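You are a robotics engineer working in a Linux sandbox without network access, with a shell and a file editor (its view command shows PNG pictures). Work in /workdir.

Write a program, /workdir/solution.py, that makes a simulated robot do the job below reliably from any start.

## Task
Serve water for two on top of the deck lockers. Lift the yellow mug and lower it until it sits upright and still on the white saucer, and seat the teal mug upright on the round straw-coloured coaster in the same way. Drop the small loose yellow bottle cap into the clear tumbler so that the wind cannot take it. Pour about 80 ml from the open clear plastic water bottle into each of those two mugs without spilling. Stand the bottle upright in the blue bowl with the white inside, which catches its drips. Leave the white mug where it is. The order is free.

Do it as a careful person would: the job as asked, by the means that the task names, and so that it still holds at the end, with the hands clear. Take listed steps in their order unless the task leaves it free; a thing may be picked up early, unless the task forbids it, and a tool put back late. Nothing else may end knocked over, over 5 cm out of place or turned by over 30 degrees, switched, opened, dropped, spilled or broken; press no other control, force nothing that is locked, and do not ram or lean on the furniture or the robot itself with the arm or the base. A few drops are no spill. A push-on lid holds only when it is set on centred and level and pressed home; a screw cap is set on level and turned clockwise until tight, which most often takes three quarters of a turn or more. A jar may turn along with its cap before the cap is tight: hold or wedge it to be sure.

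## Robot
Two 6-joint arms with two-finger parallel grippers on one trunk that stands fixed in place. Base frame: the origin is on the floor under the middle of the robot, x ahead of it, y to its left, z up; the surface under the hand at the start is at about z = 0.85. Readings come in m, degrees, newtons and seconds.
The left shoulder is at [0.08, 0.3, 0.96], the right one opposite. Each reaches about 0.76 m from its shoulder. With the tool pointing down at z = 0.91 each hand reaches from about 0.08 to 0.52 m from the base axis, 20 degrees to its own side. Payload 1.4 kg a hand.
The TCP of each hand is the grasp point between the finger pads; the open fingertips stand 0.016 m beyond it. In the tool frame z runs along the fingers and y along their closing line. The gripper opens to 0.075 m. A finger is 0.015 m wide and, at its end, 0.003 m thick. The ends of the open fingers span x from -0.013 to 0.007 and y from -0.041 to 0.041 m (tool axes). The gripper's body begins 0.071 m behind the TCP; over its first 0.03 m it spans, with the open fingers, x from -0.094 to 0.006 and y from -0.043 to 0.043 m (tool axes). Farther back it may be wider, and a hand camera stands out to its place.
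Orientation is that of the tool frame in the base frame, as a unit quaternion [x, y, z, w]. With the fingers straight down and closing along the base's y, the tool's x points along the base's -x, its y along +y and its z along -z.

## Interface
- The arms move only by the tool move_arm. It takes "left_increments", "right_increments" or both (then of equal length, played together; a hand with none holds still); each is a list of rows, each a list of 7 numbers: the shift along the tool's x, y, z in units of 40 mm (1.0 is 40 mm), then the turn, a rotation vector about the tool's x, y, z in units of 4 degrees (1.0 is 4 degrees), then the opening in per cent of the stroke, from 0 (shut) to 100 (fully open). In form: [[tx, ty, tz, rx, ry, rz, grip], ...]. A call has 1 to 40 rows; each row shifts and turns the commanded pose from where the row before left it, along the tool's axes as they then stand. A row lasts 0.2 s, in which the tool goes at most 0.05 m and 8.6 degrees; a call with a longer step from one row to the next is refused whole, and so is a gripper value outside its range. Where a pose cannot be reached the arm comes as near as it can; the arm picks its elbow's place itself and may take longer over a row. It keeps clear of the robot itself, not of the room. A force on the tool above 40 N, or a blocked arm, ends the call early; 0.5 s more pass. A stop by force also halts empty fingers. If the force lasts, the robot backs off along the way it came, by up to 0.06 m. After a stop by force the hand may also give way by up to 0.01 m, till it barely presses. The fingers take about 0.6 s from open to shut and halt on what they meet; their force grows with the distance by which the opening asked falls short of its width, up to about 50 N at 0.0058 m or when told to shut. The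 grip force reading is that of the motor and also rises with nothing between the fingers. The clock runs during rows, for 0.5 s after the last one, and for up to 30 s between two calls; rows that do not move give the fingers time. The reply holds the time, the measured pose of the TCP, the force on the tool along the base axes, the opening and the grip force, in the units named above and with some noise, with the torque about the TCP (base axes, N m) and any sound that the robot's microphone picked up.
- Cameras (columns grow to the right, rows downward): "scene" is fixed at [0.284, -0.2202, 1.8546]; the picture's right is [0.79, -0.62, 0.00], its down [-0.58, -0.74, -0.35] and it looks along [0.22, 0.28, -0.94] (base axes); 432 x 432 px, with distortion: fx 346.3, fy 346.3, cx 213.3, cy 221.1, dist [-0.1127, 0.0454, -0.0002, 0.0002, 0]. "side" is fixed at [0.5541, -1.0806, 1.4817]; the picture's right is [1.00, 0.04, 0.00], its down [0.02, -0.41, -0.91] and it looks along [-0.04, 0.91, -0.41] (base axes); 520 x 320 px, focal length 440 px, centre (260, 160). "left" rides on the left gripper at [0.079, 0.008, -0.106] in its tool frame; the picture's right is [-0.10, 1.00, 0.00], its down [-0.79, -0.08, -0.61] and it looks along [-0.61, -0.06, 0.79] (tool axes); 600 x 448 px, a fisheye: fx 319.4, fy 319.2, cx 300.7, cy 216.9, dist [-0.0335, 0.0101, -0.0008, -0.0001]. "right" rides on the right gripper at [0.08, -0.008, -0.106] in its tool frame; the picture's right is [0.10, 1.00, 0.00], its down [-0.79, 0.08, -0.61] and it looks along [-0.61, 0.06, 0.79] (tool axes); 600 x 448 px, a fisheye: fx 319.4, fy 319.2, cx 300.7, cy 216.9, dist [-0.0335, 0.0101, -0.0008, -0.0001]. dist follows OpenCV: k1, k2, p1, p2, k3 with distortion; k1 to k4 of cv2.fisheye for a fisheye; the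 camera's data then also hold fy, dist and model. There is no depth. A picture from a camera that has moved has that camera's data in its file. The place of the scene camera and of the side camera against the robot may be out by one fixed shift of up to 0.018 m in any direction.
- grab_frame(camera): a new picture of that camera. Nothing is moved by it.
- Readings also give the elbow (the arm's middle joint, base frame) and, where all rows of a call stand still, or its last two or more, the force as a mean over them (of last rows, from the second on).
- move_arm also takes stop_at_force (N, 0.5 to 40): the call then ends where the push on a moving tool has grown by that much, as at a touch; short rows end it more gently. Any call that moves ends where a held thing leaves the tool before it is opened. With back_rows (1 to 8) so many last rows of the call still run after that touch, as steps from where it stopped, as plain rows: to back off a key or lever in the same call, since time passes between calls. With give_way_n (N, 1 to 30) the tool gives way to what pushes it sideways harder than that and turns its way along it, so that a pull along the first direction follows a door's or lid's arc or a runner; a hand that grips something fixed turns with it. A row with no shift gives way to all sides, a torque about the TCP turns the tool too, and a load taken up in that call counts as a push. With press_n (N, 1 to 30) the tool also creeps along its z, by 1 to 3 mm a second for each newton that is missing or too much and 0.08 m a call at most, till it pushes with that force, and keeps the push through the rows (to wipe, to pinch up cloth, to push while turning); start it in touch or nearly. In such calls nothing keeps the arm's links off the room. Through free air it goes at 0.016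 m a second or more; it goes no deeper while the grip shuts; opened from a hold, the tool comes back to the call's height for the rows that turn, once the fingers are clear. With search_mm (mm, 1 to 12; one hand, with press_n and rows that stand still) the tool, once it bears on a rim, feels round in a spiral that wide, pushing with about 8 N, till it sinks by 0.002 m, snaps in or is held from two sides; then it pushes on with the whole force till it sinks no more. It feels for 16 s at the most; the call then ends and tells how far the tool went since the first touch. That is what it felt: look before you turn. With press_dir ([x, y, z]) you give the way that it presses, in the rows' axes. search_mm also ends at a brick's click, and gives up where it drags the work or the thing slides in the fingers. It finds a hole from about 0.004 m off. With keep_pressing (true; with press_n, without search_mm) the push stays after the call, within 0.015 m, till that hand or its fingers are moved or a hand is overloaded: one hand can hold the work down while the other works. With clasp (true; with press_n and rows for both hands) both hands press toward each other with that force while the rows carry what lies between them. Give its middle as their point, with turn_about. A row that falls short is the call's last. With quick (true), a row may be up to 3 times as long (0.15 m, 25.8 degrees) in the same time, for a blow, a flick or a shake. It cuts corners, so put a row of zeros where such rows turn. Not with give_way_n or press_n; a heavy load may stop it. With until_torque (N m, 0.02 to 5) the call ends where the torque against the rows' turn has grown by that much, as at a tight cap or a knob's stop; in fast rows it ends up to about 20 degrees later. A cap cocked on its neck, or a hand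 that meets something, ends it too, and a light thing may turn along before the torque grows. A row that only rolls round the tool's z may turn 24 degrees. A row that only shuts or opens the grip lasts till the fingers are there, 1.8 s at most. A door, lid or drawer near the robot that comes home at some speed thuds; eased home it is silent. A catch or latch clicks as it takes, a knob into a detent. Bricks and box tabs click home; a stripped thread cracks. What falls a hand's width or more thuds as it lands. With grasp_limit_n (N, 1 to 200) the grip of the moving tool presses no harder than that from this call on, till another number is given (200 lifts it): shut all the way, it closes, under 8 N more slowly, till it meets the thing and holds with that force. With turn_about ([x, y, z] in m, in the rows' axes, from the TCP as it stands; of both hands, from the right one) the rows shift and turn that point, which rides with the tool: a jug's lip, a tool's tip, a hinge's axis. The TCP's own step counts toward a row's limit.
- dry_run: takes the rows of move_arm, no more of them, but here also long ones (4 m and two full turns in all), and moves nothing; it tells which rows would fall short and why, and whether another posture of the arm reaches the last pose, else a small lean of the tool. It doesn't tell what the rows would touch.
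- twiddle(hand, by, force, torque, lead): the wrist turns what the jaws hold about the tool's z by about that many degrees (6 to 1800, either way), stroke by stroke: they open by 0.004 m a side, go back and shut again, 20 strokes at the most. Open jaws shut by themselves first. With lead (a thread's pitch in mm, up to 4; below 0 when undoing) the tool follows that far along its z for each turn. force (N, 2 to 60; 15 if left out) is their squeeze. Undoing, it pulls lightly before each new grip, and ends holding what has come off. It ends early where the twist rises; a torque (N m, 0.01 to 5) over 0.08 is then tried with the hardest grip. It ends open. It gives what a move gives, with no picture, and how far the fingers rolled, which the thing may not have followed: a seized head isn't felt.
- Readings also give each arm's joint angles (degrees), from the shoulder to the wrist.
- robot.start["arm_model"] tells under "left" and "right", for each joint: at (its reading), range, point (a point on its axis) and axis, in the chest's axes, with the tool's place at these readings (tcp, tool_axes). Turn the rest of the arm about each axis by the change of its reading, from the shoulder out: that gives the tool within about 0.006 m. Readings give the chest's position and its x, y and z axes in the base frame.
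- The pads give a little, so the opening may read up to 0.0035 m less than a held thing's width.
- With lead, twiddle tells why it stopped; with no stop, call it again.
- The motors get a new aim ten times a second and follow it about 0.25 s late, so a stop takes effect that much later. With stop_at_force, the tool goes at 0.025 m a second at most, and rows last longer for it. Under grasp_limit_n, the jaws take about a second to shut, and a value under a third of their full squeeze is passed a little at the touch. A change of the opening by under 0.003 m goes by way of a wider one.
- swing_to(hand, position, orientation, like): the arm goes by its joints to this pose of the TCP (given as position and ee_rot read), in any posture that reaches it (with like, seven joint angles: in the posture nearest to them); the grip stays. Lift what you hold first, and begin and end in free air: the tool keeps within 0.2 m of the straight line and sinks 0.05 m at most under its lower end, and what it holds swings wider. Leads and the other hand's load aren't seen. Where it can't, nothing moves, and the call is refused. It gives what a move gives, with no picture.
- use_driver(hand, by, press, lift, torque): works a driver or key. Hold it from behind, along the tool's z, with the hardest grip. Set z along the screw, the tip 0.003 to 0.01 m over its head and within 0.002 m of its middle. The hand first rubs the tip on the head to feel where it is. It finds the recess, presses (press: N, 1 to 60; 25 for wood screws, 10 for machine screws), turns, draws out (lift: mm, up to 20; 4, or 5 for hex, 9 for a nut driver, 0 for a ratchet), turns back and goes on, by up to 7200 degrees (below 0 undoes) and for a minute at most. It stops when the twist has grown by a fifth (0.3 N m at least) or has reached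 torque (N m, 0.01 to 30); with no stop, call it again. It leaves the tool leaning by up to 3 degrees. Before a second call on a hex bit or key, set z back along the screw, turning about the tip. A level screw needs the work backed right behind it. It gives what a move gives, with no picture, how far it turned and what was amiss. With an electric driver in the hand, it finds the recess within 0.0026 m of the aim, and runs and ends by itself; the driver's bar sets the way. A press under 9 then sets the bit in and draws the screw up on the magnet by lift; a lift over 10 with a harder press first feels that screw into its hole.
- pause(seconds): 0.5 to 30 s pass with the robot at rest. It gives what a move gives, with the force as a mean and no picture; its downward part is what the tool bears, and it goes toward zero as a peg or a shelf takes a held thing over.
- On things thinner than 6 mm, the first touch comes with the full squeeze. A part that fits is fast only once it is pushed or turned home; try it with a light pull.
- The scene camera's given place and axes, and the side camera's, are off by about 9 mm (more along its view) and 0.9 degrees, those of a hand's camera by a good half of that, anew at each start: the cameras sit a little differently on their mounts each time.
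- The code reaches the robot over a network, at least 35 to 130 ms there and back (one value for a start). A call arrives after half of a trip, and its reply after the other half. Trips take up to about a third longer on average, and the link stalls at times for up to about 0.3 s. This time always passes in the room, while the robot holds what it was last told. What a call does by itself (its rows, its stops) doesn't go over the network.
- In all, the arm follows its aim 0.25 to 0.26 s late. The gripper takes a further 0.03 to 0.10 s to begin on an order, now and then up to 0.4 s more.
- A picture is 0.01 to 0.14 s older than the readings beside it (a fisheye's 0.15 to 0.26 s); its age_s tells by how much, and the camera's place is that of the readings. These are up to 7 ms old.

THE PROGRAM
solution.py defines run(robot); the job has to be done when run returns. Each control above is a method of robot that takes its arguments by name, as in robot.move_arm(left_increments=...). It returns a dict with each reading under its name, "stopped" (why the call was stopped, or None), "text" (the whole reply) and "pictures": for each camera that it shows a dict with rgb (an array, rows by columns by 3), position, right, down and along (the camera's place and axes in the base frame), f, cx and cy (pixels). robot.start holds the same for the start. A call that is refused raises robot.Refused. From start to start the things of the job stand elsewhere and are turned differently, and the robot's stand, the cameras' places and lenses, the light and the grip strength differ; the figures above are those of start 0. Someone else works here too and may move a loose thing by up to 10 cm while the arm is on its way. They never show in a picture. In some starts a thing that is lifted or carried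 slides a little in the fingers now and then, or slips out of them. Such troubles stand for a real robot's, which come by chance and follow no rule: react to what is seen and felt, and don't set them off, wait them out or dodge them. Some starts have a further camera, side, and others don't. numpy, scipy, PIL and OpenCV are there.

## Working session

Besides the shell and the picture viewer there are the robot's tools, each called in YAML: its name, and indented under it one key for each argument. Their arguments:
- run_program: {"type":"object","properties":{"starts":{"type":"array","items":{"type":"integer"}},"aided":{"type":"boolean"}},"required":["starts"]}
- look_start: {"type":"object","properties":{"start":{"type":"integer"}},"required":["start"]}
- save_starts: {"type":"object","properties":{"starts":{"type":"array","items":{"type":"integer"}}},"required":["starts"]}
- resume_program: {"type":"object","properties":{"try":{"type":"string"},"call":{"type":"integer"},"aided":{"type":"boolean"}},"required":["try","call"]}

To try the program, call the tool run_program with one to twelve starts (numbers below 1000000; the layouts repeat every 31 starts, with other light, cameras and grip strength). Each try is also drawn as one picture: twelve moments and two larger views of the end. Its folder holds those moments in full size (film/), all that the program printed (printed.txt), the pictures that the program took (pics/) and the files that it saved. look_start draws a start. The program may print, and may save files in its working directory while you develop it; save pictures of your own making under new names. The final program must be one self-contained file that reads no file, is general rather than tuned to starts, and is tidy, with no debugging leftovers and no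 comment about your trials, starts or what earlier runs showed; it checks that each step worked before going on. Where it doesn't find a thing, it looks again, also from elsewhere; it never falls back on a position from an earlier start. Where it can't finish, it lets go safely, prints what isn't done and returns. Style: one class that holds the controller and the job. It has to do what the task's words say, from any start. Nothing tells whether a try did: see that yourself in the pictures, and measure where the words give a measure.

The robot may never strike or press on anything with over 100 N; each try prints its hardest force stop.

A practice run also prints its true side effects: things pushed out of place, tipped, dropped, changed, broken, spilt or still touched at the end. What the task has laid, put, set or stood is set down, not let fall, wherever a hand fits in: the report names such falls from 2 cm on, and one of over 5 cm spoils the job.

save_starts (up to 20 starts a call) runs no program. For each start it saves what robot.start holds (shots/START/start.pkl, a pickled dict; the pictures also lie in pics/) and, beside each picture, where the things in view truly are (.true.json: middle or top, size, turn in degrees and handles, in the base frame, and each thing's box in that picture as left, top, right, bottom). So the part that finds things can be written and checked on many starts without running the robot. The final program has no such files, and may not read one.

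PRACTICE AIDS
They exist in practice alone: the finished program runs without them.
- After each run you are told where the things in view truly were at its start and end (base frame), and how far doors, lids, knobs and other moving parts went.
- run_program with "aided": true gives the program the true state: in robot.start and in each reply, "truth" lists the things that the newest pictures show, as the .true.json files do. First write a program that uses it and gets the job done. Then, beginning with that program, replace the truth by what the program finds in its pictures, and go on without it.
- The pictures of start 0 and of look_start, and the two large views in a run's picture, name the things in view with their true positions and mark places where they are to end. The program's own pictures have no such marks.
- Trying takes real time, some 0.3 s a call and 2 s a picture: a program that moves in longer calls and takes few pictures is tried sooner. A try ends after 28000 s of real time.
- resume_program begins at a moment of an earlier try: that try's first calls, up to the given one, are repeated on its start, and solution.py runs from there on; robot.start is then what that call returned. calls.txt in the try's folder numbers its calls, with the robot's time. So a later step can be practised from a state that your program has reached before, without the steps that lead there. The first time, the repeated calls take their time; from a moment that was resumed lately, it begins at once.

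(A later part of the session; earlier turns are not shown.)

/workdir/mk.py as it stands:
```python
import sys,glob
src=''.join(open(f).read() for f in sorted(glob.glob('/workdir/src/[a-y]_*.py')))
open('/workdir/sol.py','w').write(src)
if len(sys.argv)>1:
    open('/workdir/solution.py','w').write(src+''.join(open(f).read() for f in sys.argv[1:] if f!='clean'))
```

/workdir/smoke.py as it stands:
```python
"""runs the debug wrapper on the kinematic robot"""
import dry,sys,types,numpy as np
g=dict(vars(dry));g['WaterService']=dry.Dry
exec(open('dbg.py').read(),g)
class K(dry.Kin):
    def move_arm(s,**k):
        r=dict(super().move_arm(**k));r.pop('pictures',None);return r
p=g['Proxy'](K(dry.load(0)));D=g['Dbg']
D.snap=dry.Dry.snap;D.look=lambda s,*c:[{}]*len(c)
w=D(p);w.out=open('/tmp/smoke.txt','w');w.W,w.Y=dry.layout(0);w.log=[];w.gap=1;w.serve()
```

```bash
cd /workdir && cat src/g_job.py
```

```text
    # ------------------------------------------------------------------ picking and placing

    def goal_of(self, name):
        """Where the thing's foot is let go of; the cap is dropped from just inside the tumbler's rim."""
        seat, height = SEATS[name]
        if seat not in self.known:
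            raise RuntimeError(f"the {seat} was not found")
        return self.foot(seat) + (0.08 if name == "cap" else height) * UP

    def seated(self, name):
        seat = SEATS[name][0]
        if name not in self.known or seat not in self.known:
            return name not in self.sought
        leeway = {"cap": 0.03, "bottle": 0.018}.get(name, 0.014)
        return bool(np.hypot(*(self.foot(name) - self.foot(seat))[:2]) < leeway)

    def slipped(self, hand):
        """Whether a hand's load has slid so far that it is better grasped anew."""
        name, now, first = self.held[hand], self.load_frame(hand), self.first_hold[hand]
        turned = name == "bottle" and now[1][:, 2] @ first[1][:, 2] < np.cos(8 * DEG)
        return turned or name != "cap" and self.hold_height(now) > self.hold_height(first) + 0.012

    def close_in(self, hand, name, pose_now, cameras):
        """Goes to a pose that depends on where a thing is, looking on the way and on arrival."""
        self.travel(hand, pose_now(), short=0.1)
        on_the_way = self.look(hand, "scene")
        seen = name and self.sees(on_the_way, name)
        self.travel(hand, pose_now())
        for _ in range(4):
            self.settle(hand, 0.012)
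            views = self.look(*cameras)
            if name and not self.sees(views, name) and (self.doubted(views, name) or not seen):
                raise RuntimeError(f"the {name} is not where it was")
            pose = pose_now()
            miss = np.linalg.norm((pose - self.true_pose(hand)) * SCALE)
            if miss < 0.03:
                self.glide(hand, pose, 0.003)
            else:
                self.travel(hand, pose)
            if miss < 0.016:
                return
        raise RuntimeError(f"the {hand} hand does not come to rest")

    def pick(self, name, goal, plan=None):
        """Takes hold of a thing in a way that suits the goal too, and lifts it.  Gives the hand."""
        if self.holder(name):
            return self.holder(name)
        if name not in self.known:
            raise RuntimeError(f"the {name} was not found")
        plan = plan or self.plan_grasp(name, goal)
        if not plan:
            raise RuntimeError(f"no grasp suits the {name}")
        hand, grasp = plan[:2]
        opening, _, (least, most), force, weight = GRIPS[name]
        self.park(OTHER[hand])
        self.opening[hand] = opening
        self.close_in(hand, name, lambda: sum(self.grasp_poses(name, self.foot(name), grasp)), [hand])
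        if self.contact_clearance(hand, name, self.foot(name), grasp, self.obstacles(skip=[name]), -0.003) < -0.004:
            raise RuntimeError(f"something is in the way of the {name}")
        self.beside[hand] = name
        pose, back = self.grasp_poses(name, self.foot(name), grasp)
        self.glide(hand, pose + 0.5 * back, 0.003)
        self.look(hand)
        if np.linalg.norm(self.grasp_poses(name, self.foot(name), grasp)[0] - pose) > 0.012:
            raise RuntimeError(f"the {name} has moved")
        self.glide(hand, self.grasp_poses(name, self.foot(name), grasp)[0])
        self.grip(hand, 0.0, 7, grasp_limit_n=force)
        if not least < self.reply[hand + "_width"] < most:
            raise RuntimeError(f"the grasp missed the {name}")
        self.take_load(hand, name)
        self.lift(hand, weight + 0.0098 * (self.water.get(name, 0) - (name == "bottle") * sum(self.water.values())))
        if self.slipped(hand):
            self.set_aside(hand)
            raise RuntimeError(f"the {name} slipped as it was lifted")
        return hand

    def lift(self, hand, weight):
        """Takes up the load's weight, raises it clear, and learns the true weight from the sag."""
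        name, start = self.held[hand], self.as_pose(*self.true_frame(hand, self.wanted[hand]))
        foot, upward = self.thing_frame(name)[0], np.r_[UP, 0, 0, 0]
        rise, shares = self.hover_height(name, foot), np.r_[0, 0, 0, np.linspace(0.15, 1, 6), 1]
        joints = self.joints_for(hand, start + np.outer(shares * rise, upward))[0]
        self.weight[hand], self.trim[hand] = weight, np.zeros(6)
        self.play(hand, joints, weight * np.minimum(np.arange(1, 11) / 4, 1))
        if name != "cap":
            sag = self.sag(hand, joints[-1])
            self.weight[hand] += np.clip((joints[-1] - self.read_joints(hand)) @ sag / (sag @ sag), -0.7, 1.5)
            self.play(hand, joints[[-1, -1]])
        self.look(hand)
        lacking = foot[2] + rise - self.thing_frame(name)[0][2]
        if lacking > 0.008:
            self.glide(hand, self.true_pose(hand) + lacking * upward, 0.005)

    def place(self, hand, goal_now):
        """Sets the hand's load down upright at the goal, lets go, backs off and sees that it stands."""
        name, cameras = self.held[hand], [hand]

        def pose_at(rise):
            return self.carry_poses(self.load_frame(hand), goal_now() + (rise + edge_drop()) * UP, *stance)

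        def edge_drop():
            return BODIES[name][0][0] * np.hypot(*stance[1][:2, 2])

        def hover():
            nonlocal stance
            stance, gap = self.plan_placing(hand, goal_now())
            if gap < -0.004:
                raise RuntimeError(f"there is no way to set the {name} down there")
            return pose_at(self.hover_height(name, goal_now()))

        stance = None
        if hover()[4] < 35 * DEG:
            cameras = [hand, "scene"] + self.watch_placing(hand, goal_now(), hover())
        else:
            self.park(OTHER[hand])
        self.close_in(hand, None, hover, cameras)
        if name == "cap":
            self.glide(hand, pose_at(0), 0.003)
        else:
            self.glide(hand, pose_at(0.014), 0.003)
            self.look(*cameras)
            if np.linalg.norm((pose_at(0.014) - self.true_pose(hand)) * SCALE) > 0.02:
                self.lift(hand, self.weight[hand])
                raise RuntimeError(f"the {name} is not over its place")
            self.glide(hand, pose_at(0.008))
            self.lower(hand, pose_at(-0.002))
            if self.thing_frame(name)[0][2] > goal_now()[2] + edge_drop() + 0.009:
                self.lift(hand, self.weight[hand])
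                raise RuntimeError(f"the {name} came to rest too high")
        self.drop_load(hand)
        self.step_back(hand)
        if not self.sees(self.look(*dict.fromkeys(cameras + ["scene"])), name):
            raise RuntimeError(f"the {name} does not show where it was let go")

    def lower(self, hand, pose):
        """Comes down on the support and hands the load's weight over to it."""
        start = self.wanted[hand]
        joints = start + np.minimum(np.arange(1, 13) / 5, 1)[:, None] * (self.joints_for(hand, pose)[0] - start)
        weight, self.weight[hand] = self.weight[hand], 0.0
        self.play(hand, joints, weight * np.clip(np.arange(9, -3, -1) / 6, 0, 1))
        self.weight[hand] = weight

    def step_back(self, hand):
        """Opens the fingers and draws them off the thing that they were round."""
        name, self.beside[hand] = self.beside[hand], None
        self.wanted[hand], self.trim[hand] = self.read_joints(hand), np.zeros(6)
        self.grip(hand, GRIPS[name].opening if name != "cap" else max(self.opening[hand], 0.039), 5)
        pose = self.true_pose(hand)
        self.follow(hand, np.array([pose, pose + self.grasp_poses(name, pose[:3], pose[3:])[1]]), 0.05)

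    def watch_placing(self, hand, goal, pose):
        """Brings the other hand's camera to bear on the goal, if it can.  Gives the cameras that then see it."""
        other = OTHER[hand]
        way = self.route(hand, self.true_pose(hand), pose, self.own_spheres(hand), self.obstacles(), True)
        if way is None:
            raise RuntimeError(f"the {hand} arm has no free way")
        arm = self.arm_spheres(hand, way[np.linspace(0, len(way) - 1, 6).astype(int)], self.own_spheres(hand))[0]
        targets = goal + np.outer([0.09, 0.05], UP)
        for elevations, distance in (((30, 42, 55), 0.3), ((20, 32, 45), 0.42)):
            watch = self.plan_view(other, targets, elevations, distance, arm, self.obstacles(), 0.03)
            if watch is not None and not self.held[other]:
                self.travel(other, watch)
                return [other]
        self.park(other)
        return []

    def seat(self, name, plan=None):
        """Brings a thing to where it is to end."""
        self.empty_hands(but=name)
        hand = self.holder(name)
        if hand and (self.slipped(hand) or self.plan_placing(hand, self.goal_of(name))[1] < -0.002):
            self.set_aside(hand)
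        if not self.seated(name):
            self.place(self.pick(name, self.goal_of(name), plan), lambda: self.goal_of(name))
        if not self.seated(name):
            raise RuntimeError(f"the {name} is not in its place")
        if name == "cap" and name in self.sought:
            self.sought.remove(name)
            self.forget(name)

    def empty_hands(self, but=None):
        for hand in SIDE:
            if self.held[hand] not in (None, but):
                self.set_aside(hand)

    def standing_pose(self, hand):
        """The pose at which the hand's load stands right below where it is: upright, if the arm reaches that."""
        name, pose = self.held[hand], self.true_pose(hand)
        foot = self.thing_frame(name)[0]
        upright = self.carry_poses(self.load_frame(hand), self.resting(name, foot), pose[3])
        if self.joints_for(hand, upright)[1] > 0:
            return upright
        return pose + np.r_[self.resting(name, foot) - foot, 0, 0, 0]

    def let_go(self, hand):
        """Stands the hand's load down right below where it is, and opens."""
        if self.held[hand]:
            self.glide(hand, self.standing_pose(hand) + np.r_[0.008 * UP, 0, 0, 0], 0.004)
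            self.look(hand, *self.fixed)
            self.lower(hand, self.standing_pose(hand))
            self.drop_load(hand)
            self.step_back(hand)
            self.look(hand, "scene")

    def set_aside(self, hand):
        """Puts the hand's load down: right there if it has slipped and there is room, else on the nearest free spot."""
        name, pose = self.held[hand], self.standing_pose(hand)
        poses = np.array([pose, pose + self.grasp_poses(name, pose[:3], pose[3:])[1]])
        room = min(self.clearance(hand, pose, self.own_spheres(hand), self.obstacles(), floor=0.0),
                   *self.clearance(hand, poses, self.hand_spheres(GRIPS[name].opening), self.obstacles()))
        if self.slipped(hand) and room > -0.004:
            return self.let_go(hand)
        for spot in self.free_spots(name, self.thing_frame(name)[0])[:40]:
            if self.plan_placing(hand, spot)[1] > 0.004:
                return self.place(hand, lambda: spot)
        raise RuntimeError(f"there is no free spot for the {name}")

    # ------------------------------------------------------------------ pouring

    def thirsty(self):
        """The mugs that are still to be filled."""
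        return [name for name, volume in self.water.items() if volume < SERVING - 12]

    def prepare(self, name):
        """Brings an empty mug to where the bottle can be poured into it: its seat if that will do."""
        self.empty_hands()
        if name not in self.known:
            raise RuntimeError(f"the {name} was not found")
        spots = self.free_spots(name, np.array([0.55, 0.05, TOP]))[:25]
        choices = [(self.goal_of(name), 0.05), (self.foot(name), 0)] + [(spot, 0.05) for spot in spots[:8]]
        for spot, peak in choices[self.seated(name):] + [(spot, 1) for spot in [self.goal_of(name), *spots]]:
            room = self.pourable(name, spot, 0.012 if peak == 0 else 0.016)
            plan = room is not None and peak and self.plan_grasp(name, spot)
            if room is not None and (not peak or plan and plan.peak < peak):
                self.pour_room[name] = room
                if plan and spot[2] > TOP + 0.002:
                    self.seat(name, plan)
                elif plan:
                    self.place(self.pick(name, spot, plan), lambda: spot)
                return
        raise RuntimeError(f"there is no place to fill the {name}")

    def pourable(self, name, spot, margin):
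        """The room that a pour would take with the mug at this spot; None if it or the other mug's can't be made."""
        body = np.array([[spot[0], spot[1], 0.05, spot[2] + 0.09]]), np.zeros((0, 4))
        for other, room in self.pour_room.items():
            if other != name and other in self.thirsty() and self.gaps(room, body) < 0.005:
                return None
        pose = self.grasp_poses("bottle", np.zeros(3), np.array([0, GRIPS["bottle"].pitches[1] * DEG, 0]))[0]
        plan = self.plan_pour(name, spot, (-pose[:3] @ self.axes(pose), self.axes(pose).T), margin)
        return plan and plan[2]

    def measure(self, view, name):
        """Millilitres in a mug, from the highest place at which its far wall turns bluer.  For this the mug is
        fitted to the one picture alone."""
        view, slot, before = dict(view), self.slot[name], (self.state.copy(), self.covariance.copy())
        self.covariance[slot, slot] += 0.004 ** 2 * np.eye(3)
        self.fit([view], [name], before[0])
        foot, heights = self.foot(name), np.arange(-0.002, 0.084, 0.0005)
        self.state, self.covariance = before
        away = np.arctan2(*(foot - view["eye"])[1::-1]) + np.linspace(-45, 45, 31) * DEG
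        points = foot + MUG_BORE * self.heading(away)[:, None] + heights[:, None] * UP
        rays = view["eye"] - points
        crossings = points + rays * (0.088 - heights[:, None]) / rays[..., 2:] - foot
        colours = self.sample(cv2.GaussianBlur(view["image"], (0, 0), 0.8), self.project(view, points), 0) + 4
        blue = np.log(colours[..., 2] / colours[..., 0])
        shows = np.hypot(crossings[..., 0], crossings[..., 1]) < MUG_BORE - 0.002
        steps = np.median(np.where(shows[:, :-6], blue[:, :-6] - blue[:, 6:], 0), axis=0)
        strong = heights[3:-3][steps > max(0.05, 0.45 * steps.max())]
        if not len(strong):
            return 0.0
        weights = np.maximum(steps - 0.04, 0) * (np.abs(heights[3:-3] - strong[-1] + 0.002) < 0.004)
        return max(0.0, (heights[3:-3] @ weights / weights.sum() - MUG_FLOOR) * np.pi * MUG_BORE ** 2 * 1e6)

    def bottle_slipped(self):
        """Whether the bottle has run so far down that the fingers are near its shoulder."""
        return self.held["right"] == "bottle" and self.hold_height(self.load_frame("right")) > 0.12

    def check_bottle(self, views=()):
        """Lets a pour go on only with a good hold on the bottle, and with the bottle seen where it is aimed from."""
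        if self.bottle_slipped():
            raise RuntimeError("the bottle has slipped in the fingers")
        if views and (self.doubted([view for view in views if view["camera"] == "left"], "bottle")
                      or not self.sees([view for view in views if view["camera"] in SIDE], "bottle")):
            raise RuntimeError("the bottle does not show where it is believed to be")

    def tilt_joints(self, name, pour, tilts):
        """The right arm's joints with the bottle at these tilts and its lip on the way to or over the mug."""
        poses = self.pour_poses(self.load_frame("right"), self.foot(name), pour, tilts)
        joints, room = self.joints_for("right", poses)
        if room[tilts < 90 * DEG].min() < -3 * DEG:
            raise RuntimeError("the pour is out of reach")
        return joints

    def fill(self, name):
        """Pours a serving into a mug while the left hand's camera watches the water rise."""
        if name not in self.thirsty():
            return
        self.empty_hands(but=None if self.bottle_slipped() else "bottle")
        if name not in self.known:
            raise RuntimeError(f"the {name} was not found")
        self.pick("bottle", self.goal_of("bottle"))
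        self.check_bottle()
        plans = (self.plan_pour(name, self.foot(name), self.load_frame("right"), margin)
                 for margin in (0.01, 0.007, 0.004, 0.003))
        plan = next(filter(None, plans), None)
        if not plan:
            raise RuntimeError(f"the bottle does not reach the {name}")
        pour, watch, _ = plan

        def upright():
            return self.pour_poses(self.load_frame("right"), self.foot(name), pour, np.zeros(1))[0]

        planned = self.foot(name)
        self.opening["left"] = STROKE
        self.park("left")
        self.travel("right", upright(), short=0.1)
        self.look("scene", "right")
        self.check_bottle()
        self.travel("right", upright())
        self.settle("right", 0.004)
        self.travel("left", watch)
        views = self.look("left", "right")
        if np.linalg.norm(self.foot(name) - planned) > 0.025 or not self.sees(views[:1], name):
            raise RuntimeError(f"the {name} has moved")
        self.check_bottle(views)
        tilts = DRY_TILT * np.sin(np.linspace(0.03, 1, 24) * np.pi / 2) ** 2
        self.play("right", self.tilt_joints(name, pour, tilts))
        try:
            self.pour(name, pour)
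        finally:
            if self.held["right"]:
                self.play("right", self.tilt_joints(name, pour, tilts[::-1]))
        if name in self.thirsty():
            raise RuntimeError(f"the {name} holds too little")

    def aim_lip(self, name, pour):
        """Brings the tilted bottle's lip over the mug by sight.  Gives the joints for the tilts beyond."""
        planned = self.foot(name)
        for _ in range(2):
            self.settle("right")
            views = self.look("right", "left")
            if np.linalg.norm(self.foot(name) - planned) > 0.015 or not self.sees(views[1:], name):
                raise RuntimeError(f"the {name} has moved")
            path = self.tilt_joints(name, pour, POUR_TILTS)
            self.play("right", np.linspace(self.wanted["right"], path[0], 4)[1:])
        self.check_bottle(views)
        self.settle("right")
        return path

    def lip_miss(self, name, pour, joints):
        """How far the bottle's lip, at these joints, is from where a pour begins."""
        pose = self.pour_poses(self.load_frame("right"), self.foot(name), pour, POUR_TILTS[:1])[0]
        (position, axes), (foot, lie) = self.true_frame("right", joints), self.load_frame("right")
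        return np.linalg.norm(position - pose[:3] + (axes - self.axes(pose)) @ (foot + 0.213 * lie[:, 2]))

    def due_tilt(self):
        """About the tilt at which the bottle, less what the mugs hold, begins to run."""
        return FIRST_FLOW + sum(self.water.values()) / (1.3 * YIELD)

    def pour(self, name, pour):
        """Pours in splashes, each a little steeper than the last, and measures the still water in between."""
        path, tilt, gain = self.aim_lip(name, pour), self.onset, 0.0
        while tilt < min(self.due_tilt() + 7 * DEG, POUR_TILTS[-1]):
            self.splash(path, tilt)
            self.onset, views = tilt - DEG, self.look("left", "right")
            if not self.sees(views[:1], name):
                raise RuntimeError(f"the {name} is out of sight")
            gain = max(self.measure(views[0], name) - self.water[name], 0)
            self.water[name] += gain
            self.weight["right"] -= 0.0098 * gain
            tilt += np.clip((SERVING - self.water[name] - 0.5 * gain) / YIELD, -1.5 * DEG, 2.2 * DEG)
            if self.water[name] > SERVING - 5:
                return
            self.check_bottle(views)
            if self.lip_miss(name, pour, path[0]) > 0.007:
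                path, tilt = self.aim_lip(name, pour), tilt - 2 * DEG

    def splash(self, path, tilt):
        """Tilts the bottle that far, lets it run for three seconds, tilts it back and lets the water calm."""
        shares = np.r_[np.sin(np.arange(1, 9) * np.pi / 16), np.ones(16), 0.8, 0.5, 0.2, np.zeros(22)]
        tilts = DRY_TILT + shares * (tilt - DRY_TILT)
        self.play("right", np.array([np.interp(tilts, POUR_TILTS, joint) for joint in path.T]).T)

    # ------------------------------------------------------------------ the job

    def wake(self):
        """Backs the hands away from the lockers and finds how their cameras sit."""
        for hand in SIDE:
            self.sweep(hand, self.polar(hand, 0, 0.22, 0.97, 90))
            for azimuth in (20, 35, 50):
                self.sweep(hand, self.polar(hand, azimuth, 0.38, 1.12, -3, yaw=-20))
                if self.calibrate_mount(self.snap(hand)):
                    break
            self.sweep(hand, self.polar(hand, *PARKED))

    def survey(self):
        """Finds the things in the fixed cameras' pictures and in those of the hands, from place after place."""
        views = [self.snap(camera) for camera in self.fixed]
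        unseen = {name for name in self.sought if not self.holder(name) and self.misses[name] < 4}
        guessed = [name for name in PLAIN
                   if name in unseen and name not in self.known and self.locate(name, views[:1], least=0.36)]
        for view in views:
            self.absorb(view)
        for lookouts in LOOKOUTS:
            for hand in SIDE:
                if hand in lookouts and not self.held[hand]:
                    self.tried(self.travel, hand, self.polar(hand, *lookouts[hand]))
            pictures = self.look(*SIDE)[:2] + views
            for view in pictures:
                self.place_camera(view)
            while guessed:
                self.forget(guessed.pop())
            unseen -= {name for name in self.known if self.sees(pictures, name)}
            unseen -= {name for name in self.sought if name in unseen and self.locate(name, pictures)}
            for name in set(MUGS) & set(self.known):
                for view in pictures:
                    self.vote_handle(view, name)
            if not unseen:
                return
            for hand in SIDE:
                self.park(hand)
        for name in unseen:
            self.forget(name)
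            self.misses[name] += 1

    def recover(self):
        """Clears the view after a mishap and looks at everything anew."""
        for hand in SIDE:
            if self.beside[hand] and not self.held[hand]:
                self.step_back(hand)
                self.look(hand, "scene")
        for hand in SIDE:
            self.tried(self.park, hand)
        self.onset = min(self.onset, self.due_tilt() - 9 * DEG)
        self.survey()

    def tried(self, step, *arguments):
        """Runs a step and tells whether it went well."""
        try:
            step(*arguments)
        except (RuntimeError, np.linalg.LinAlgError, self.robot.Refused) as trouble:
            print(f"{self.reply['t']:.0f} s: {trouble}")
            return False
        return True

    def attempt(self, step, *arguments):
        """Tries a step a few times, with a fresh look at everything in between.  Tells whether it went well."""
        for _ in range(3):
            if self.tried(step, *arguments):
                return True
            self.tried(self.recover)
        return False

    def undone(self):
        return ([f"the {name} is not on or in the {seat}" for name, (seat, _) in SEATS.items() if not self.seated(name)]
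                + [f"the {name} holds {volume:.0f} ml" for name, volume in self.water.items()
                   if abs(volume - SERVING) > 12])

    def serve(self):
        self.tried(self.wake)
        self.attempt(self.survey)
        for last_round in (False, False, True):
            self.attempt(self.seat, "cap")
            ready = [name for name in self.thirsty() if self.attempt(self.prepare, name)]
            for name in sorted(ready, key=lambda name: np.linalg.norm(self.foot(name) - BASE * [1, -1, 1])):
                self.attempt(self.fill, name)
            for name in ("bottle", "teal mug", "yellow mug"):
                if last_round or name not in self.thirsty():
                    self.attempt(self.seat, name)
            self.attempt(self.empty_hands)
            for hand in SIDE:
                self.attempt(self.let_go, hand)
                self.attempt(self.park, hand)
            self.attempt(self.look, *self.fixed)
            if not self.undone():
                break
        print("Not done: " + "; ".join(self.undone()) if self.undone() else "Water is served.")


def run(robot):
    WaterService(robot).serve()
```

```bash
cd /workdir && cat dbg.py; python mk.py dbg.py; python smoke.py 2>&1 | tail -5; awk 'length>120' sol.py | head
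```

```text
import pickle, time, traceback, copy
LIMIT = 1100
np.set_printoptions(precision=1, suppress=True, linewidth=220)
class Proxy:
    def __init__(s, robot): s.r = robot; s.start = robot.start; s.Refused = robot.Refused; s.log = []; s.n = 0; s.truth = []; s.t = 0
    def call(s, name, **k):
        if s.t > LIMIT: raise KeyboardInterrupt
        r = getattr(s.r, name)(**k); s.n += 1; s.t = r.get('t', s.t)
        c = dict(r)
        if r.get('pictures'):
            c['pictures'] = {n: dict(p, rgb=cv2.imencode('.png', p['rgb'])[1]) for n, p in r['pictures'].items()}
            s.truth = r.get('truth', [])
        s.log.append(('call', s.n, name, k, c)); return r
    def move_arm(s, **k): return s.call('move_arm', **k)
    def swing_to(s, **k): return s.call('swing_to', **k)
    def grab_frame(s, **k): return s.call('grab_frame', **k)
    def pause(s, **k): return s.call('pause', **k)
FIELDS = 'state covariance known handle votes mount seen_at held water weight opening trim wanted command load_centre onset sought beside pour_room first_hold misses'.split()
class Dbg(WaterService):
    depth = 0
    def say(s, *a):
        s.out.write('%3d %5.1f ' % (s.robot.n, s.reply['t']) + ' ' * s.depth + ' '.join(map(str, a)) + '\n'); s.out.flush()
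    def shot(s, tag):
        s.robot.log.append((tag, s.robot.n, copy.deepcopy({f: getattr(s, f) for f in FIELDS if hasattr(s, f)})))
    def snap(s, c):
        v = super().snap(c); s.robot.log.append(('view', s.robot.n, c, v['joints'], v['widths'])); return v
    def look(s, *c):
        s.shot('before'); V = super().look(*c); s.shot('after')
        for v in V:
            s.say('look', v['camera'], ' '.join('%s%d' % (n[:3], 100 * a) for n in s.known + s.loads() if (a := s.agreement([v], n)) is not None))
        for h, n in s.held.items():
            if n:
                f, A = s.thing_frame(n); c = f + A[:, 2] * BODIES[n][-1][1] / 2
                T = [(np.linalg.norm(t['centre'] - c), t) for t in s.robot.truth if 'tilt' in t]
                t = min(T, key=lambda x: x[0])[1] if T else None
                lf, lA = s.load_frame(h)
                s.say('  load', n, 'foot', (f - TOP * UP) * 1000, 'tilt', np.degrees(A[:2, 2]), 'inhand', lf * 1000, np.degrees(lA[:, 2]), 'W %.1f w %.1f run %.0f' % (s.weight[h], s.reply[h + '_width'] * 1000, 1000 * (s.hold_height(s.load_frame(h)) - s.hold_height(s.first_hold[h]))), t and ('TRUE', t['name'], t['centre'], 'tilt', t['tilt'], t['foot_top_z'], 'mid', (c * 1000)))
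        return V
    def locate(s, name, *a, **k):
        old = s.foot(name); r = super().locate(name, *a, **k); s.say('locate', name, r, old * 1000, s.foot(name) * 1000); return r
    def settle(s, h, *a):
        n = s.robot.n; e = lambda: (s.reading(h)[0] - s.forward(h, s.wanted[h])[0]) * 1000
        e0 = e(); super().settle(h, *a); s.say('settle', h, e0, '->', e(), s.robot.n - n, 'trim', np.degrees(s.trim[h]))
    def measure(s, v, n):
        s.shot('measure'); r = super().measure(v, n); s.say('measure', n, '%.1f' % r, 'W %.1f' % s.weight['right'], 'tilt %.1f' % np.degrees(np.arccos(s.thing_frame('bottle')[1][2, 2])), [t['tilt'] for t in s.robot.truth if 'bottle' in t['name']]); return r
    def refit_load(s, n, v, *a):
        r = super().refit_load(n, v, *a)
        if r: s.say("SLID", n)
        return r
    def likeliest_slip(s, n, v):
        r = super().likeliest_slip(n, v); s.say('WIDE', n, r[0] * 1000, np.degrees(r[1][:, 2])); return r
    def swing(s, h, *a):
        why = s.reply['stopped']; z = s.reading(h)[0][2]; super().swing(h, *a); s.say('SWING', h, why and why[:50], 'z %.0f -> %.0f' % (z * 1000, s.reading(h)[0][2] * 1000))
    def lip_miss(s, *a):
        r = super().lip_miss(*a); s.say('lip miss %.1f' % (r * 1000)); return r
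def traced(name):
    def f(s, *a, **k):
        shape = lambda x: getattr(x, 'shape', None)
        show = lambda x: np.degrees([x[0], np.arccos(x[1][2, 2])]) if name == 'plan_placing' and isinstance(x, tuple) else round(np.degrees(x), 1) if name == 'splash' and isinstance(x, float) else x if isinstance(x, (str, float, int, type(None))) else (np.r_[x[:3] * 1000, np.degrees(x[3:])] if shape(x) == (6,) else x * 1000) if isinstance(x, np.ndarray) and x.size < 7 else '.'
        s.say(name, *map(show, a)); s.shot(name); s.depth += 1
        try: r = getattr(WaterService, name)(s, *a, **k)
        except Exception as e: s.say('!!', repr(e)); raise
        finally: s.depth -= 1
        if name.startswith('plan') or name == 'calibrate_mount': s.say('  ->', r if not isinstance(r, tuple) else [np.degrees(x) if shape(x) == (3,) else show(x) for x in r])
        if name in ('grip', 'lower'): s.say('  -> width', s.reply[a[0] + '_width'], s.reply[a[0] + '_gripper_force'], 'err', (s.reading(a[0])[0] - s.forward(a[0], s.wanted[a[0]])[0]) * 1000, s.held[a[0]] and (s.thing_frame(s.held[a[0]])[0] - TOP * UP) * 1000)
        if name in ('survey', 'seat'): s.say('  things', *['%s %s' % (n[:3], s.foot(n)[:2] * 1000) for n in s.known])
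        return r
    setattr(Dbg, name, f)
for _n in 'seat pick place prepare fill splash aim_lip recover survey travel grip lower step_back lift plan_grasp plan_pour plan_placing set_aside let_go calibrate_mount'.split(): traced(_n)
def run(robot):
    p = Proxy(robot); w = Dbg(p); w.out = open('log.txt', 'w')
    try: w.serve()
    except KeyboardInterrupt: print('LIMIT')
    except Exception: traceback.print_exc(limit=-2); traceback.print_exc(file=w.out)
    finally:
        w.shot('end'); pickle.dump((robot.start, p.log), open('log.pkl', 'wb'))
Water is served.
```

run_program:
  starts: [108,109,113,106,57,54,56,58,59,60,61]
  aided: true

```text
start 108: the program ran to its end; ended at 633 s after 284 calls; force stops 0; side effects: none; picture: runs/024_start108/film.png
truly, at the start (base frame, m): mug middle [0.437, 0.149, 0.894], turned 84.0 degrees; woven coaster middle [0.676, 0.023, 0.852], turned 17.0 degrees; lid middle [0.45, 0.411, 0.856], turned 0.0 degrees; deck tumbler middle [0.434, 0.332, 0.896], turned -163.0 degrees; mug middle [0.589, 0.401, 0.894], turned 0.0 degrees; saucer middle [0.584, 0.26, 0.86], turned -90.0 degrees; picnic water bottle middle [0.511, -0.043, 0.956], turned -14.0 degrees; bowl middle [0.473, -0.228, 0.879], turned 63.0 degrees; deck cloth middle [0.581, -0.571, 0.853]; mug middle [0.719, -0.279, 0.894], turned 0.0 degrees; towel locker door middle [0.369, 0.305, 0.47], turned to 0.0 degrees (shut 0.0, open 95.0); game locker door middle [0.369, -0.145, 0.47], turned to 0.0 degrees (shut 0.0, open 95.0)
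truly, at the end (base frame, m): mug middle [0.676, 0.041, 0.899], turned 78.0 degrees; woven coaster middle [0.677, 0.024, 0.852], turned 16.0 degrees; lid middle [0.44, 0.331, 0.868], turned 54.0 degrees; deck tumbler middle [0.434, 0.332, 0.896], turned -162.0 degrees; mug middle [0.604, 0.256, 0.9], turned -17.0 degrees; saucer middle [0.584, 0.26, 0.86], turned -90.0 degrees; picnic water bottle middle [0.474, -0.224, 0.964], turned -34.0 degrees; bowl middle [0.473, -0.228, 0.879], turned 63.0 degrees; deck cloth middle [0.581, -0.571, 0.853]
truly, parts that move: towel locker door turns from 0 (shut) to 95 (open) degrees: 0 at the start, 0 to 0 on the way, 0 at the end; game locker door turns from 0 (shut) to 95 (open) degrees: 0 at the start, 0 to 0 on the way, 0 at the end
Water is served.

start 109: the program ran to its end; ended at 784 s after 367 calls; force stops 0; side effects: none; picture: runs/024_start109/film.png
truly, at the start (base frame, m): mug middle [0.505, -0.017, 0.894], turned -89.0 degrees; woven coaster middle [0.635, -0.08, 0.852], turned 22.0 degrees; lid middle [0.459, 0.32, 0.856], turned 0.0 degrees; deck tumbler middle [0.459, 0.18, 0.896], turned 0.0 degrees; mug middle [0.665, 0.323, 0.894], turned 154.0 degrees; saucer middle [0.597, 0.165, 0.86], turned -174.0 degrees; picnic water bottle middle [0.529, -0.12, 0.956], turned 0.0 degrees; bowl middle [0.507, -0.252, 0.879], turned 18.0 degrees; picnic mat middle [0.629, 0.629, 0.852]; mug middle [0.728, -0.37, 0.894], turned 0.0 degrees; towel locker door middle [0.419, 0.255, 0.47], turned to 0.0 degrees (shut 0.0, open 95.0); game locker door middle [0.419, -0.195, 0.47], turned to 0.0 degrees (shut 0.0, open 95.0)
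truly, at the end (base frame, m): mug middle [0.638, -0.099, 0.899], turned -89.0 degrees; woven coaster middle [0.637, -0.079, 0.852], turned 22.0 degrees; lid middle [0.462, 0.178, 0.868], turned -22.0 degrees; deck tumbler middle [0.459, 0.18, 0.896], turned 0.0 degrees; mug middle [0.589, 0.179, 0.9], turned 128.0 degrees; saucer middle [0.597, 0.165, 0.86], turned -174.0 degrees; picnic water bottle middle [0.509, -0.25, 0.963], turned -9.0 degrees; bowl middle [0.507, -0.252, 0.879], turned 18.0 degrees
truly, parts that move: towel locker door turns from 0 (shut) to 95 (open) degrees: 0 at the start, 0 to 0 on the way, 0 at the end; game locker door turns from 0 (shut) to 95 (open) degrees: 0 at the start, 0 to 0 on the way, 0 at the end
170 s: the teal mug is not over its place
Water is served.

start 113: the program ran to its end; ended at 679 s after 311 calls; force stops 0; side effects: none; picture: runs/024_start113/film.png
truly, at the start (base frame, m): mug middle [0.455, -0.142, 0.894], turned 110.0 degrees; woven coaster middle [0.686, -0.081, 0.852], turned -115.0 degrees; lid middle [0.49, 0.27, 0.856], turned 0.0 degrees; deck tumbler middle [0.466, 0.169, 0.896], turned 135.0 degrees; mug middle [0.717, 0.251, 0.894], turned -179.0 degrees; saucer middle [0.67, 0.094, 0.86], turned 5.0 degrees; picnic water bottle middle [0.56, -0.17, 0.956], turned 0.0 degrees; bowl middle [0.724, -0.255, 0.879], turned 97.0 degrees; picnic mat middle [0.579, 0.579, 0.852]; mug middle [0.759, -0.42, 0.894], turned 0.0 degrees; beaker middle [0.543, -0.295, 0.513], turned -89.0 degrees; deck cloth middle [0.581, -0.671, 0.853]; game locker door middle [0.369, -0.245, 0.47], turned to 0.0 degrees (shut 0.0, open 95.0); towel locker door middle [0.369, 0.205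, 0.47], turned to 0.0 degrees (shut 0.0, open 95.0); steel boule middle [0.546, -0.191, 0.496], turned -90.0 degrees
truly, at the end (base frame, m): mug middle [0.683, -0.064, 0.899], turned 101.0 degrees; woven coaster middle [0.688, -0.081, 0.852], turned -115.0 degrees; lid middle [0.468, 0.168, 0.868], turned -47.0 degrees; deck tumbler middle [0.466, 0.169, 0.896], turned 136.0 degrees; mug middle [0.655, 0.1, 0.9], turned 162.0 degrees; saucer middle [0.67, 0.094, 0.86], turned 4.0 degrees; picnic water bottle middle [0.719, -0.256, 0.963], turned -63.0 degrees; bowl middle [0.724, -0.255, 0.879], turned 97.0 degrees; picnic mat middle [0.579, 0.579, 0.852]; deck cloth middle [0.581, -0.671, 0.853]
truly, parts that move: game locker door turns from 0 (shut) to 95 (open) degrees: 0 at the start, 0 to 0 on the way, 0 at the end; towel locker door turns from 0 (shut) to 95 (open) degrees: 0 at the start, 0 to 0 on the way, 0 at the end
Water is served.

start 106: the program ran to its end; ended at 878 s after 402 calls; force stops 0; side effects: none; picture: runs/024_start106/film.png
truly, at the start (base frame, m): mug middle [0.456, -0.051, 0.894], turned -101.0 degrees; woven coaster middle [0.667, -0.129, 0.852], turned -35.0 degrees; lid middle [0.421, 0.27, 0.856], turned 0.0 degrees; deck tumbler middle [0.428, 0.105, 0.896], turned 103.0 degrees; mug middle [0.556, 0.262, 0.894], turned -148.0 degrees; saucer middle [0.659, 0.066, 0.86], turned 158.0 degrees; picnic water bottle middle [0.476, -0.174, 0.956], turned 77.0 degrees; bowl middle [0.507, -0.316, 0.879], turned -110.0 degrees; mug middle [0.69, -0.42, 0.894], turned 0.0 degrees; picnic mat middle [0.579, 0.579, 0.852]; beaker middle [0.543, -0.295, 0.513], turned -89.0 degrees; deck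 cloth middle [0.581, -0.671, 0.853]; game locker door middle [0.369, -0.245, 0.47], turned to 0.0 degrees (shut 0.0, open 95.0); steel boule middle [0.546, -0.191, 0.496], turned -90.0 degrees; towel locker door middle [0.369, 0.205, 0.47], turned to 0.0 degrees (shut 0.0, open 95.0)
truly, at the end (base frame, m): mug middle [0.665, -0.144, 0.899], turned -103.0 degrees; woven coaster middle [0.67, -0.129, 0.852], turned -35.0 degrees; lid middle [0.431, 0.103, 0.868], turned -26.0 degrees; deck tumbler middle [0.428, 0.105, 0.896], turned 103.0 degrees; mug middle [0.639, 0.061, 0.9], turned -176.0 degrees; saucer middle [0.659, 0.066, 0.86], turned 158.0 degrees; picnic water bottle middle [0.509, -0.313, 0.963], turned 70.0 degrees; bowl middle [0.507, -0.316, 0.879], turned -110.0 degrees; picnic mat middle [0.579, 0.579, 0.852]; deck cloth middle [0.581, -0.671, 0.853]
truly, parts that move: game locker door turns from 0 (shut) to 95 (open) degrees: 0 at the start, 0 to 0 on the way, 0 at the end; towel locker door turns from 0 (shut) to 95 (open) degrees: 0 at the start, 0 to 0 on the way, 0 at the end
304 s: the bottle slipped as it was lifted
378 s: the bottle slipped as it was lifted
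816 s: the yellow mug is not over its place
Water is served.

start 57: the program ran to its end; ended at 1102 s after 466 calls; force stops 0; side effects: none; picture: runs/024_start57/film.png
truly, at the start (base frame, m): mug middle [0.482, -0.104, 0.894], turned 157.0 degrees; woven coaster middle [0.749, -0.132, 0.852], turned 81.0 degrees; lid middle [0.481, 0.17, 0.856], turned 0.0 degrees; deck tumbler middle [0.438, 0.034, 0.896], turned 2.0 degrees; mug middle [0.649, 0.2, 0.894], turned 4.0 degrees; saucer middle [0.721, 0.02, 0.86], turned -174.0 degrees; picnic water bottle middle [0.677, -0.266, 0.956], turned -45.0 degrees; bowl middle [0.453, -0.487, 0.879], turned 40.0 degrees; picnic mat middle [0.579, 0.479, 0.852]; mug middle [0.75, -0.52, 0.894], turned 0.0 degrees; game locker door middle [0.369, -0.345, 0.47], turned to 0.0 degrees (shut 0.0, open 95.0)
truly, at the end (base frame, m): mug middle [0.737, -0.122, 0.899], turned 136.0 degrees; woven coaster middle [0.75, -0.131, 0.852], turned 81.0 degrees; lid middle [0.438, 0.032, 0.868], turned -17.0 degrees; deck tumbler middle [0.438, 0.034, 0.896], turned 2.0 degrees; mug middle [0.56, 0.083, 0.894], turned -17.0 degrees; saucer middle [0.721, 0.02, 0.86], turned -174.0 degrees; picnic water bottle middle [0.456, -0.488, 0.966], turned -72.0 degrees; bowl middle [0.457, -0.489, 0.879], turned 40.0 degrees; picnic mat middle [0.579, 0.479, 0.852]
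truly, parts that move: game locker door turns from 0 (shut) to 95 (open) degrees: 0 at the start, 0 to 0 on the way, 0 at the end; towel locker door turns from 0 (shut) to 95 (open) degrees: 0 at the start, 0 to 0 on the way, 0 at the end
567 s: the bottle does not show where it was let go
674 s: the bottle was not found
758 s: the bottle was not found
977 s: the right arm stopped: stopped in row 1 (left hand): the held thing left the tool; the commanded pose is now the measured one
1020 s: the left arm stopped: the yellow mug has slipped out
LIMIT

start 54: the program ran to its end; ended at 618 s after 273 calls; force stops 0; side effects: none; picture: runs/024_start54/film.png
truly, at the start (base frame, m): mug middle [0.441, -0.063, 0.894], turned -88.0 degrees; woven coaster middle [0.688, -0.034, 0.852], turned 8.0 degrees; lid middle [0.43, 0.27, 0.856], turned 0.0 degrees; deck tumbler middle [0.455, 0.176, 0.896], turned 22.0 degrees; mug middle [0.66, 0.277, 0.894], turned -36.0 degrees; saucer middle [0.597, 0.109, 0.86], turned -92.0 degrees; picnic water bottle middle [0.545, -0.161, 0.956], turned -40.0 degrees; bowl middle [0.507, -0.37, 0.879], turned 124.0 degrees; mug middle [0.699, -0.42, 0.894], turned 0.0 degrees; picnic mat middle [0.579, 0.579, 0.852]; deck cloth middle [0.581, -0.671, 0.853]; game locker door middle [0.369, -0.245, 0.47], turned to 0.0 degrees (shut 0.0, open 95.0); towel locker door middle [0.369, 0.205, 0.47], turned to 0.0 degrees (shut 0.0, open 95.0)
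truly, at the end (base frame, m): mug middle [0.691, -0.051, 0.899], turned -83.0 degrees; woven coaster middle [0.688, -0.034, 0.852], turned 8.0 degrees; lid middle [0.457, 0.175, 0.868], turned 56.0 degrees; deck tumbler middle [0.455, 0.176, 0.896], turned 22.0 degrees; mug middle [0.615, 0.097, 0.9], turned -32.0 degrees; saucer middle [0.597, 0.109, 0.86], turned -92.0 degrees; picnic water bottle middle [0.51, -0.369, 0.963], turned -64.0 degrees; bowl middle [0.507, -0.37, 0.879], turned 124.0 degrees; picnic mat middle [0.579, 0.579, 0.852]; deck cloth middle [0.581, -0.671, 0.853]
truly, parts that move: game locker door turns from 0 (shut) to 95 (open) degrees: 0 at the start, 0 to 0 on the way, 0 at the end; towel locker door turns from 0 (shut) to 95 (open) degrees: 0 at the start, 0 to 0 on the way, 0 at the end
Water is served.

start 56: the program ran to its end; ended at 699 s after 323 calls; force stops 0; side effects: none; picture: runs/024_start56/film.png
truly, at the start (base frame, m): mug middle [0.47, -0.016, 0.894], turned -153.0 degrees; woven coaster middle [0.7, -0.04, 0.852], turned 40.0 degrees; lid middle [0.479, 0.27, 0.856], turned 0.0 degrees; deck tumbler middle [0.449, 0.147, 0.896], turned -14.0 degrees; mug middle [0.672, 0.291, 0.894], turned -131.0 degrees; saucer middle [0.675, 0.124, 0.86], turned -84.0 degrees; picnic water bottle middle [0.643, -0.18, 0.956], turned -56.0 degrees; bowl middle [0.505, -0.299, 0.879], turned -80.0 degrees; picnic mat middle [0.579, 0.579, 0.852]; mug middle [0.748, -0.42, 0.894], turned 0.0 degrees; beaker middle [0.442, -0.294, 0.513], turned -90.0 degrees; beaker middle [0.442, -0.401, 0.513], turned -80.0 degrees; deck cloth middle [0.581, -0.671, 0.853]; game locker door middle [0.369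, -0.245, 0.47], turned to 0.0 degrees (shut 0.0, open 95.0); towel locker door middle [0.369, 0.205, 0.47], turned to 0.0 degrees (shut 0.0, open 95.0)
truly, at the end (base frame, m): mug middle [0.697, -0.051, 0.899], turned -124.0 degrees; woven coaster middle [0.706, -0.038, 0.852], turned 40.0 degrees; lid middle [0.452, 0.145, 0.868], turned -21.0 degrees; deck tumbler middle [0.449, 0.147, 0.896], turned -14.0 degrees; mug middle [0.661, 0.113, 0.9], turned -143.0 degrees; saucer middle [0.675, 0.124, 0.86], turned -84.0 degrees; picnic water bottle middle [0.507, -0.298, 0.963], turned -68.0 degrees; bowl middle [0.505, -0.299, 0.879], turned -80.0 degrees; picnic mat middle [0.579, 0.579, 0.852]; deck cloth middle [0.581, -0.671, 0.853]
truly, parts that move: game locker door turns from 0 (shut) to 95 (open) degrees: 0 at the start, 0 to 0 on the way, 0 at the end; towel locker door turns from 0 (shut) to 95 (open) degrees: 0 at the start, 0 to 0 on the way, 0 at the end
Water is served.

start 58: the program ran to its end; ended at 824 s after 415 calls; force stops 0; side effects: none; picture: runs/024_start58/film.png
truly, at the start (base frame, m): mug middle [0.494, -0.097, 0.894], turned 92.0 degrees; woven coaster middle [0.615, 0.0, 0.852], turned 0.0 degrees; lid middle [0.465, 0.32, 0.856], turned 0.0 degrees; deck tumbler middle [0.481, 0.12, 0.896], turned -88.0 degrees; mug middle [0.612, 0.342, 0.894], turned 35.0 degrees; saucer middle [0.632, 0.164, 0.86], turned 82.0 degrees; picnic water bottle middle [0.629, -0.108, 0.956], turned -122.0 degrees; bowl middle [0.535, -0.293, 0.879], turned 152.0 degrees; mug middle [0.734, -0.37, 0.894], turned 0.0 degrees; deck cloth middle [0.631, -0.621, 0.853]; picnic mat middle [0.629, 0.629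, 0.852]; towel locker door middle [0.419, 0.255, 0.47], turned to 0.0 degrees (shut 0.0, open 95.0); game locker door middle [0.419, -0.195, 0.47], turned to 0.0 degrees (shut 0.0, open 95.0)
truly, at the end (base frame, m): mug middle [0.598, -0.006, 0.899], turned -166.0 degrees; woven coaster middle [0.62, -0.001, 0.852], turned 0.0 degrees; lid middle [0.483, 0.116, 0.868], turned -27.0 degrees; deck tumbler middle [0.481, 0.12, 0.896], turned -88.0 degrees; mug middle [0.648, 0.177, 0.9], turned 42.0 degrees; saucer middle [0.632, 0.164, 0.86], turned 82.0 degrees; picnic water bottle middle [0.535, -0.291, 0.963], turned -150.0 degrees; bowl middle [0.535, -0.293, 0.879], turned 152.0 degrees
truly, parts that move: towel locker door turns from 0 (shut) to 95 (open) degrees: 0 at the start, 0 to 0 on the way, 0 at the end; game locker door turns from 0 (shut) to 95 (open) degrees: 0 at the start, 0 to 0 on the way, 0 at the end
168 s: the teal mug is not over its place
262 s: the teal mug slipped as it was lifted
Water is served.

start 59: the program ran to its end; ended at 725 s after 365 calls; force stops 0; side effects: none; picture: runs/024_start59/film.png
truly, at the start (base frame, m): mug middle [0.449, -0.003, 0.894], turned -33.0 degrees; woven coaster middle [0.632, 0.0, 0.852], turned 0.0 degrees; lid middle [0.482, 0.32, 0.856], turned 0.0 degrees; deck tumbler middle [0.451, 0.234, 0.896], turned 110.0 degrees; mug middle [0.692, 0.333, 0.894], turned -175.0 degrees; saucer middle [0.678, 0.145, 0.86], turned 91.0 degrees; picnic water bottle middle [0.649, -0.125, 0.956], turned -153.0 degrees; bowl middle [0.549, -0.295, 0.879], turned -8.0 degrees; mug middle [0.751, -0.37, 0.894], turned 0.0 degrees; deck cloth middle [0.581, -0.621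, 0.853]; beaker middle [0.543, -0.245, 0.513], turned -89.0 degrees; towel locker door middle [0.369, 0.255, 0.47], turned to 0.0 degrees (shut 0.0, open 95.0); picnic mat middle [0.579, 0.629, 0.852]; game locker door middle [0.369, -0.195, 0.47], turned to 0.0 degrees (shut 0.0, open 95.0); steel boule middle [0.546, -0.141, 0.496], turned -90.0 degrees
truly, at the end (base frame, m): mug middle [0.648, -0.002, 0.899], turned -25.0 degrees; woven coaster middle [0.634, 0.002, 0.852], turned -2.0 degrees; lid middle [0.454, 0.235, 0.868], turned 55.0 degrees; deck tumbler middle [0.451, 0.234, 0.896], turned 110.0 degrees; mug middle [0.663, 0.142, 0.9], turned -171.0 degrees; saucer middle [0.678, 0.145, 0.86], turned 90.0 degrees; picnic water bottle middle [0.554, -0.295, 0.963], turned -164.0 degrees; bowl middle [0.549, -0.295, 0.879], turned -8.0 degrees; picnic mat middle [0.579, 0.629, 0.852]; deck cloth middle [0.581, -0.621, 0.853]
truly, parts that move: towel locker door turns from 0 (shut) to 95 (open) degrees: 0 at the start, 0 to 0 on the way, 0 at the end; game locker door turns from 0 (shut) to 95 (open) degrees: 0 at the start, 0 to 0 on the way, 0 at the end
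Water is served.

start 60: the program ran to its end; ended at 647 s after 307 calls; force stops 0; side effects: none; picture: runs/024_start60/film.png
truly, at the start (base frame, m): mug middle [0.436, 0.049, 0.894], turned -143.0 degrees; woven coaster middle [0.651, -0.008, 0.852], turned -173.0 degrees; lid middle [0.45, 0.348, 0.856], turned 0.0 degrees; deck tumbler middle [0.447, 0.272, 0.896], turned 168.0 degrees; mug middle [0.589, 0.338, 0.894], turned 0.0 degrees; saucer middle [0.623, 0.187, 0.86], turned 115.0 degrees; picnic water bottle middle [0.515, -0.121, 0.956], turned -106.0 degrees; bowl middle [0.53, -0.29, 0.879], turned 35.0 degrees; mug middle [0.719, -0.342, 0.894], turned 0.0 degrees; deck cloth middle [0.581, -0.621, 0.853]; beaker middle [0.543, -0.245, 0.513], turned -89.0 degrees; towel locker door middle [0.369, 0.255, 0.47], turned to 0.0 degrees (shut 0.0, open 95.0); game locker door middle [0.369, -0.195, 0.47], turned to 0.0 degrees (shut 0.0, open 95.0); picnic mat middle [0.579, 0.629, 0.852]; steel boule middle [0.546, -0.141, 0.496], turned -90.0 degrees
truly, at the end (base frame, m): mug middle [0.632, -0.023, 0.899], turned -136.0 degrees; woven coaster middle [0.65, -0.007, 0.852], turned -173.0 degrees; lid middle [0.448, 0.271, 0.868], turned 57.0 degrees; deck tumbler middle [0.447, 0.272, 0.896], turned 168.0 degrees; mug middle [0.644, 0.195, 0.9], turned 23.0 degrees; saucer middle [0.623, 0.187, 0.86], turned 115.0 degrees; picnic water bottle middle [0.531, -0.288, 0.963], turned -131.0 degrees; bowl middle [0.53, -0.29, 0.879], turned 35.0 degrees; deck cloth middle [0.581, -0.621, 0.853]; picnic mat middle [0.579, 0.629, 0.852]
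truly, parts that move: towel locker door turns from 0 (shut) to 95 (open) degrees: 0 at the start, 0 to 0 on the way, 0 at the end; game locker door turns from 0 (shut) to 95 (open) degrees: 0 at the start, 0 to 0 on the way, 0 at the end
Water is served.

start 61: the program ran to its end; ended at 672 s after 316 calls; force stops 0; side effects: none; picture: runs/024_start61/film.png
truly, at the start (base frame, m): mug middle [0.458, -0.048, 0.894], turned -94.0 degrees; woven coaster middle [0.672, -0.05, 0.852], turned 111.0 degrees; lid middle [0.474, 0.27, 0.856], turned 0.0 degrees; deck tumbler middle [0.445, 0.176, 0.896], turned 164.0 degrees; mug middle [0.675, 0.264, 0.894], turned -128.0 degrees; saucer middle [0.624, 0.1, 0.86], turned 0.0 degrees; picnic water bottle middle [0.652, -0.191, 0.956], turned 161.0 degrees; bowl middle [0.498, -0.326, 0.879], turned -51.0 degrees; picnic mat middle [0.579, 0.579, 0.852]; game locker door middle [0.369, -0.245, 0.47], turned to 0.0 degrees (shut 0.0, open 95.0); towel locker door middle [0.369, 0.205, 0.47], turned to 0.0 degrees (shut 0.0, open 95.0); mug middle [0.743, -0.42, 0.894], turned 0.0 degrees
truly, at the end (base frame, m): mug middle [0.662, -0.07, 0.899], turned -106.0 degrees; woven coaster middle [0.672, -0.049, 0.852], turned 111.0 degrees; lid middle [0.449, 0.174, 0.868], turned -60.0 degrees; deck tumbler middle [0.445, 0.176, 0.896], turned 164.0 degrees; mug middle [0.609, 0.091, 0.9], turned -145.0 degrees; saucer middle [0.624, 0.1, 0.86], turned 0.0 degrees; picnic water bottle middle [0.499, -0.323, 0.963], turned 150.0 degrees; bowl middle [0.498, -0.326, 0.879], turned -51.0 degrees; picnic mat middle [0.579, 0.579, 0.852]; deck cloth middle [0.581, -0.671, 0.853]
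truly, parts that move: game locker door turns from 0 (shut) to 95 (open) degrees: 0 at the start, 0 to 0 on the way, 0 at the end; towel locker door turns from 0 (shut) to 95 (open) degrees: 0 at the start, 0 to 0 on the way, 0 at the end
Not done: the yellow mug holds 93 ml
```

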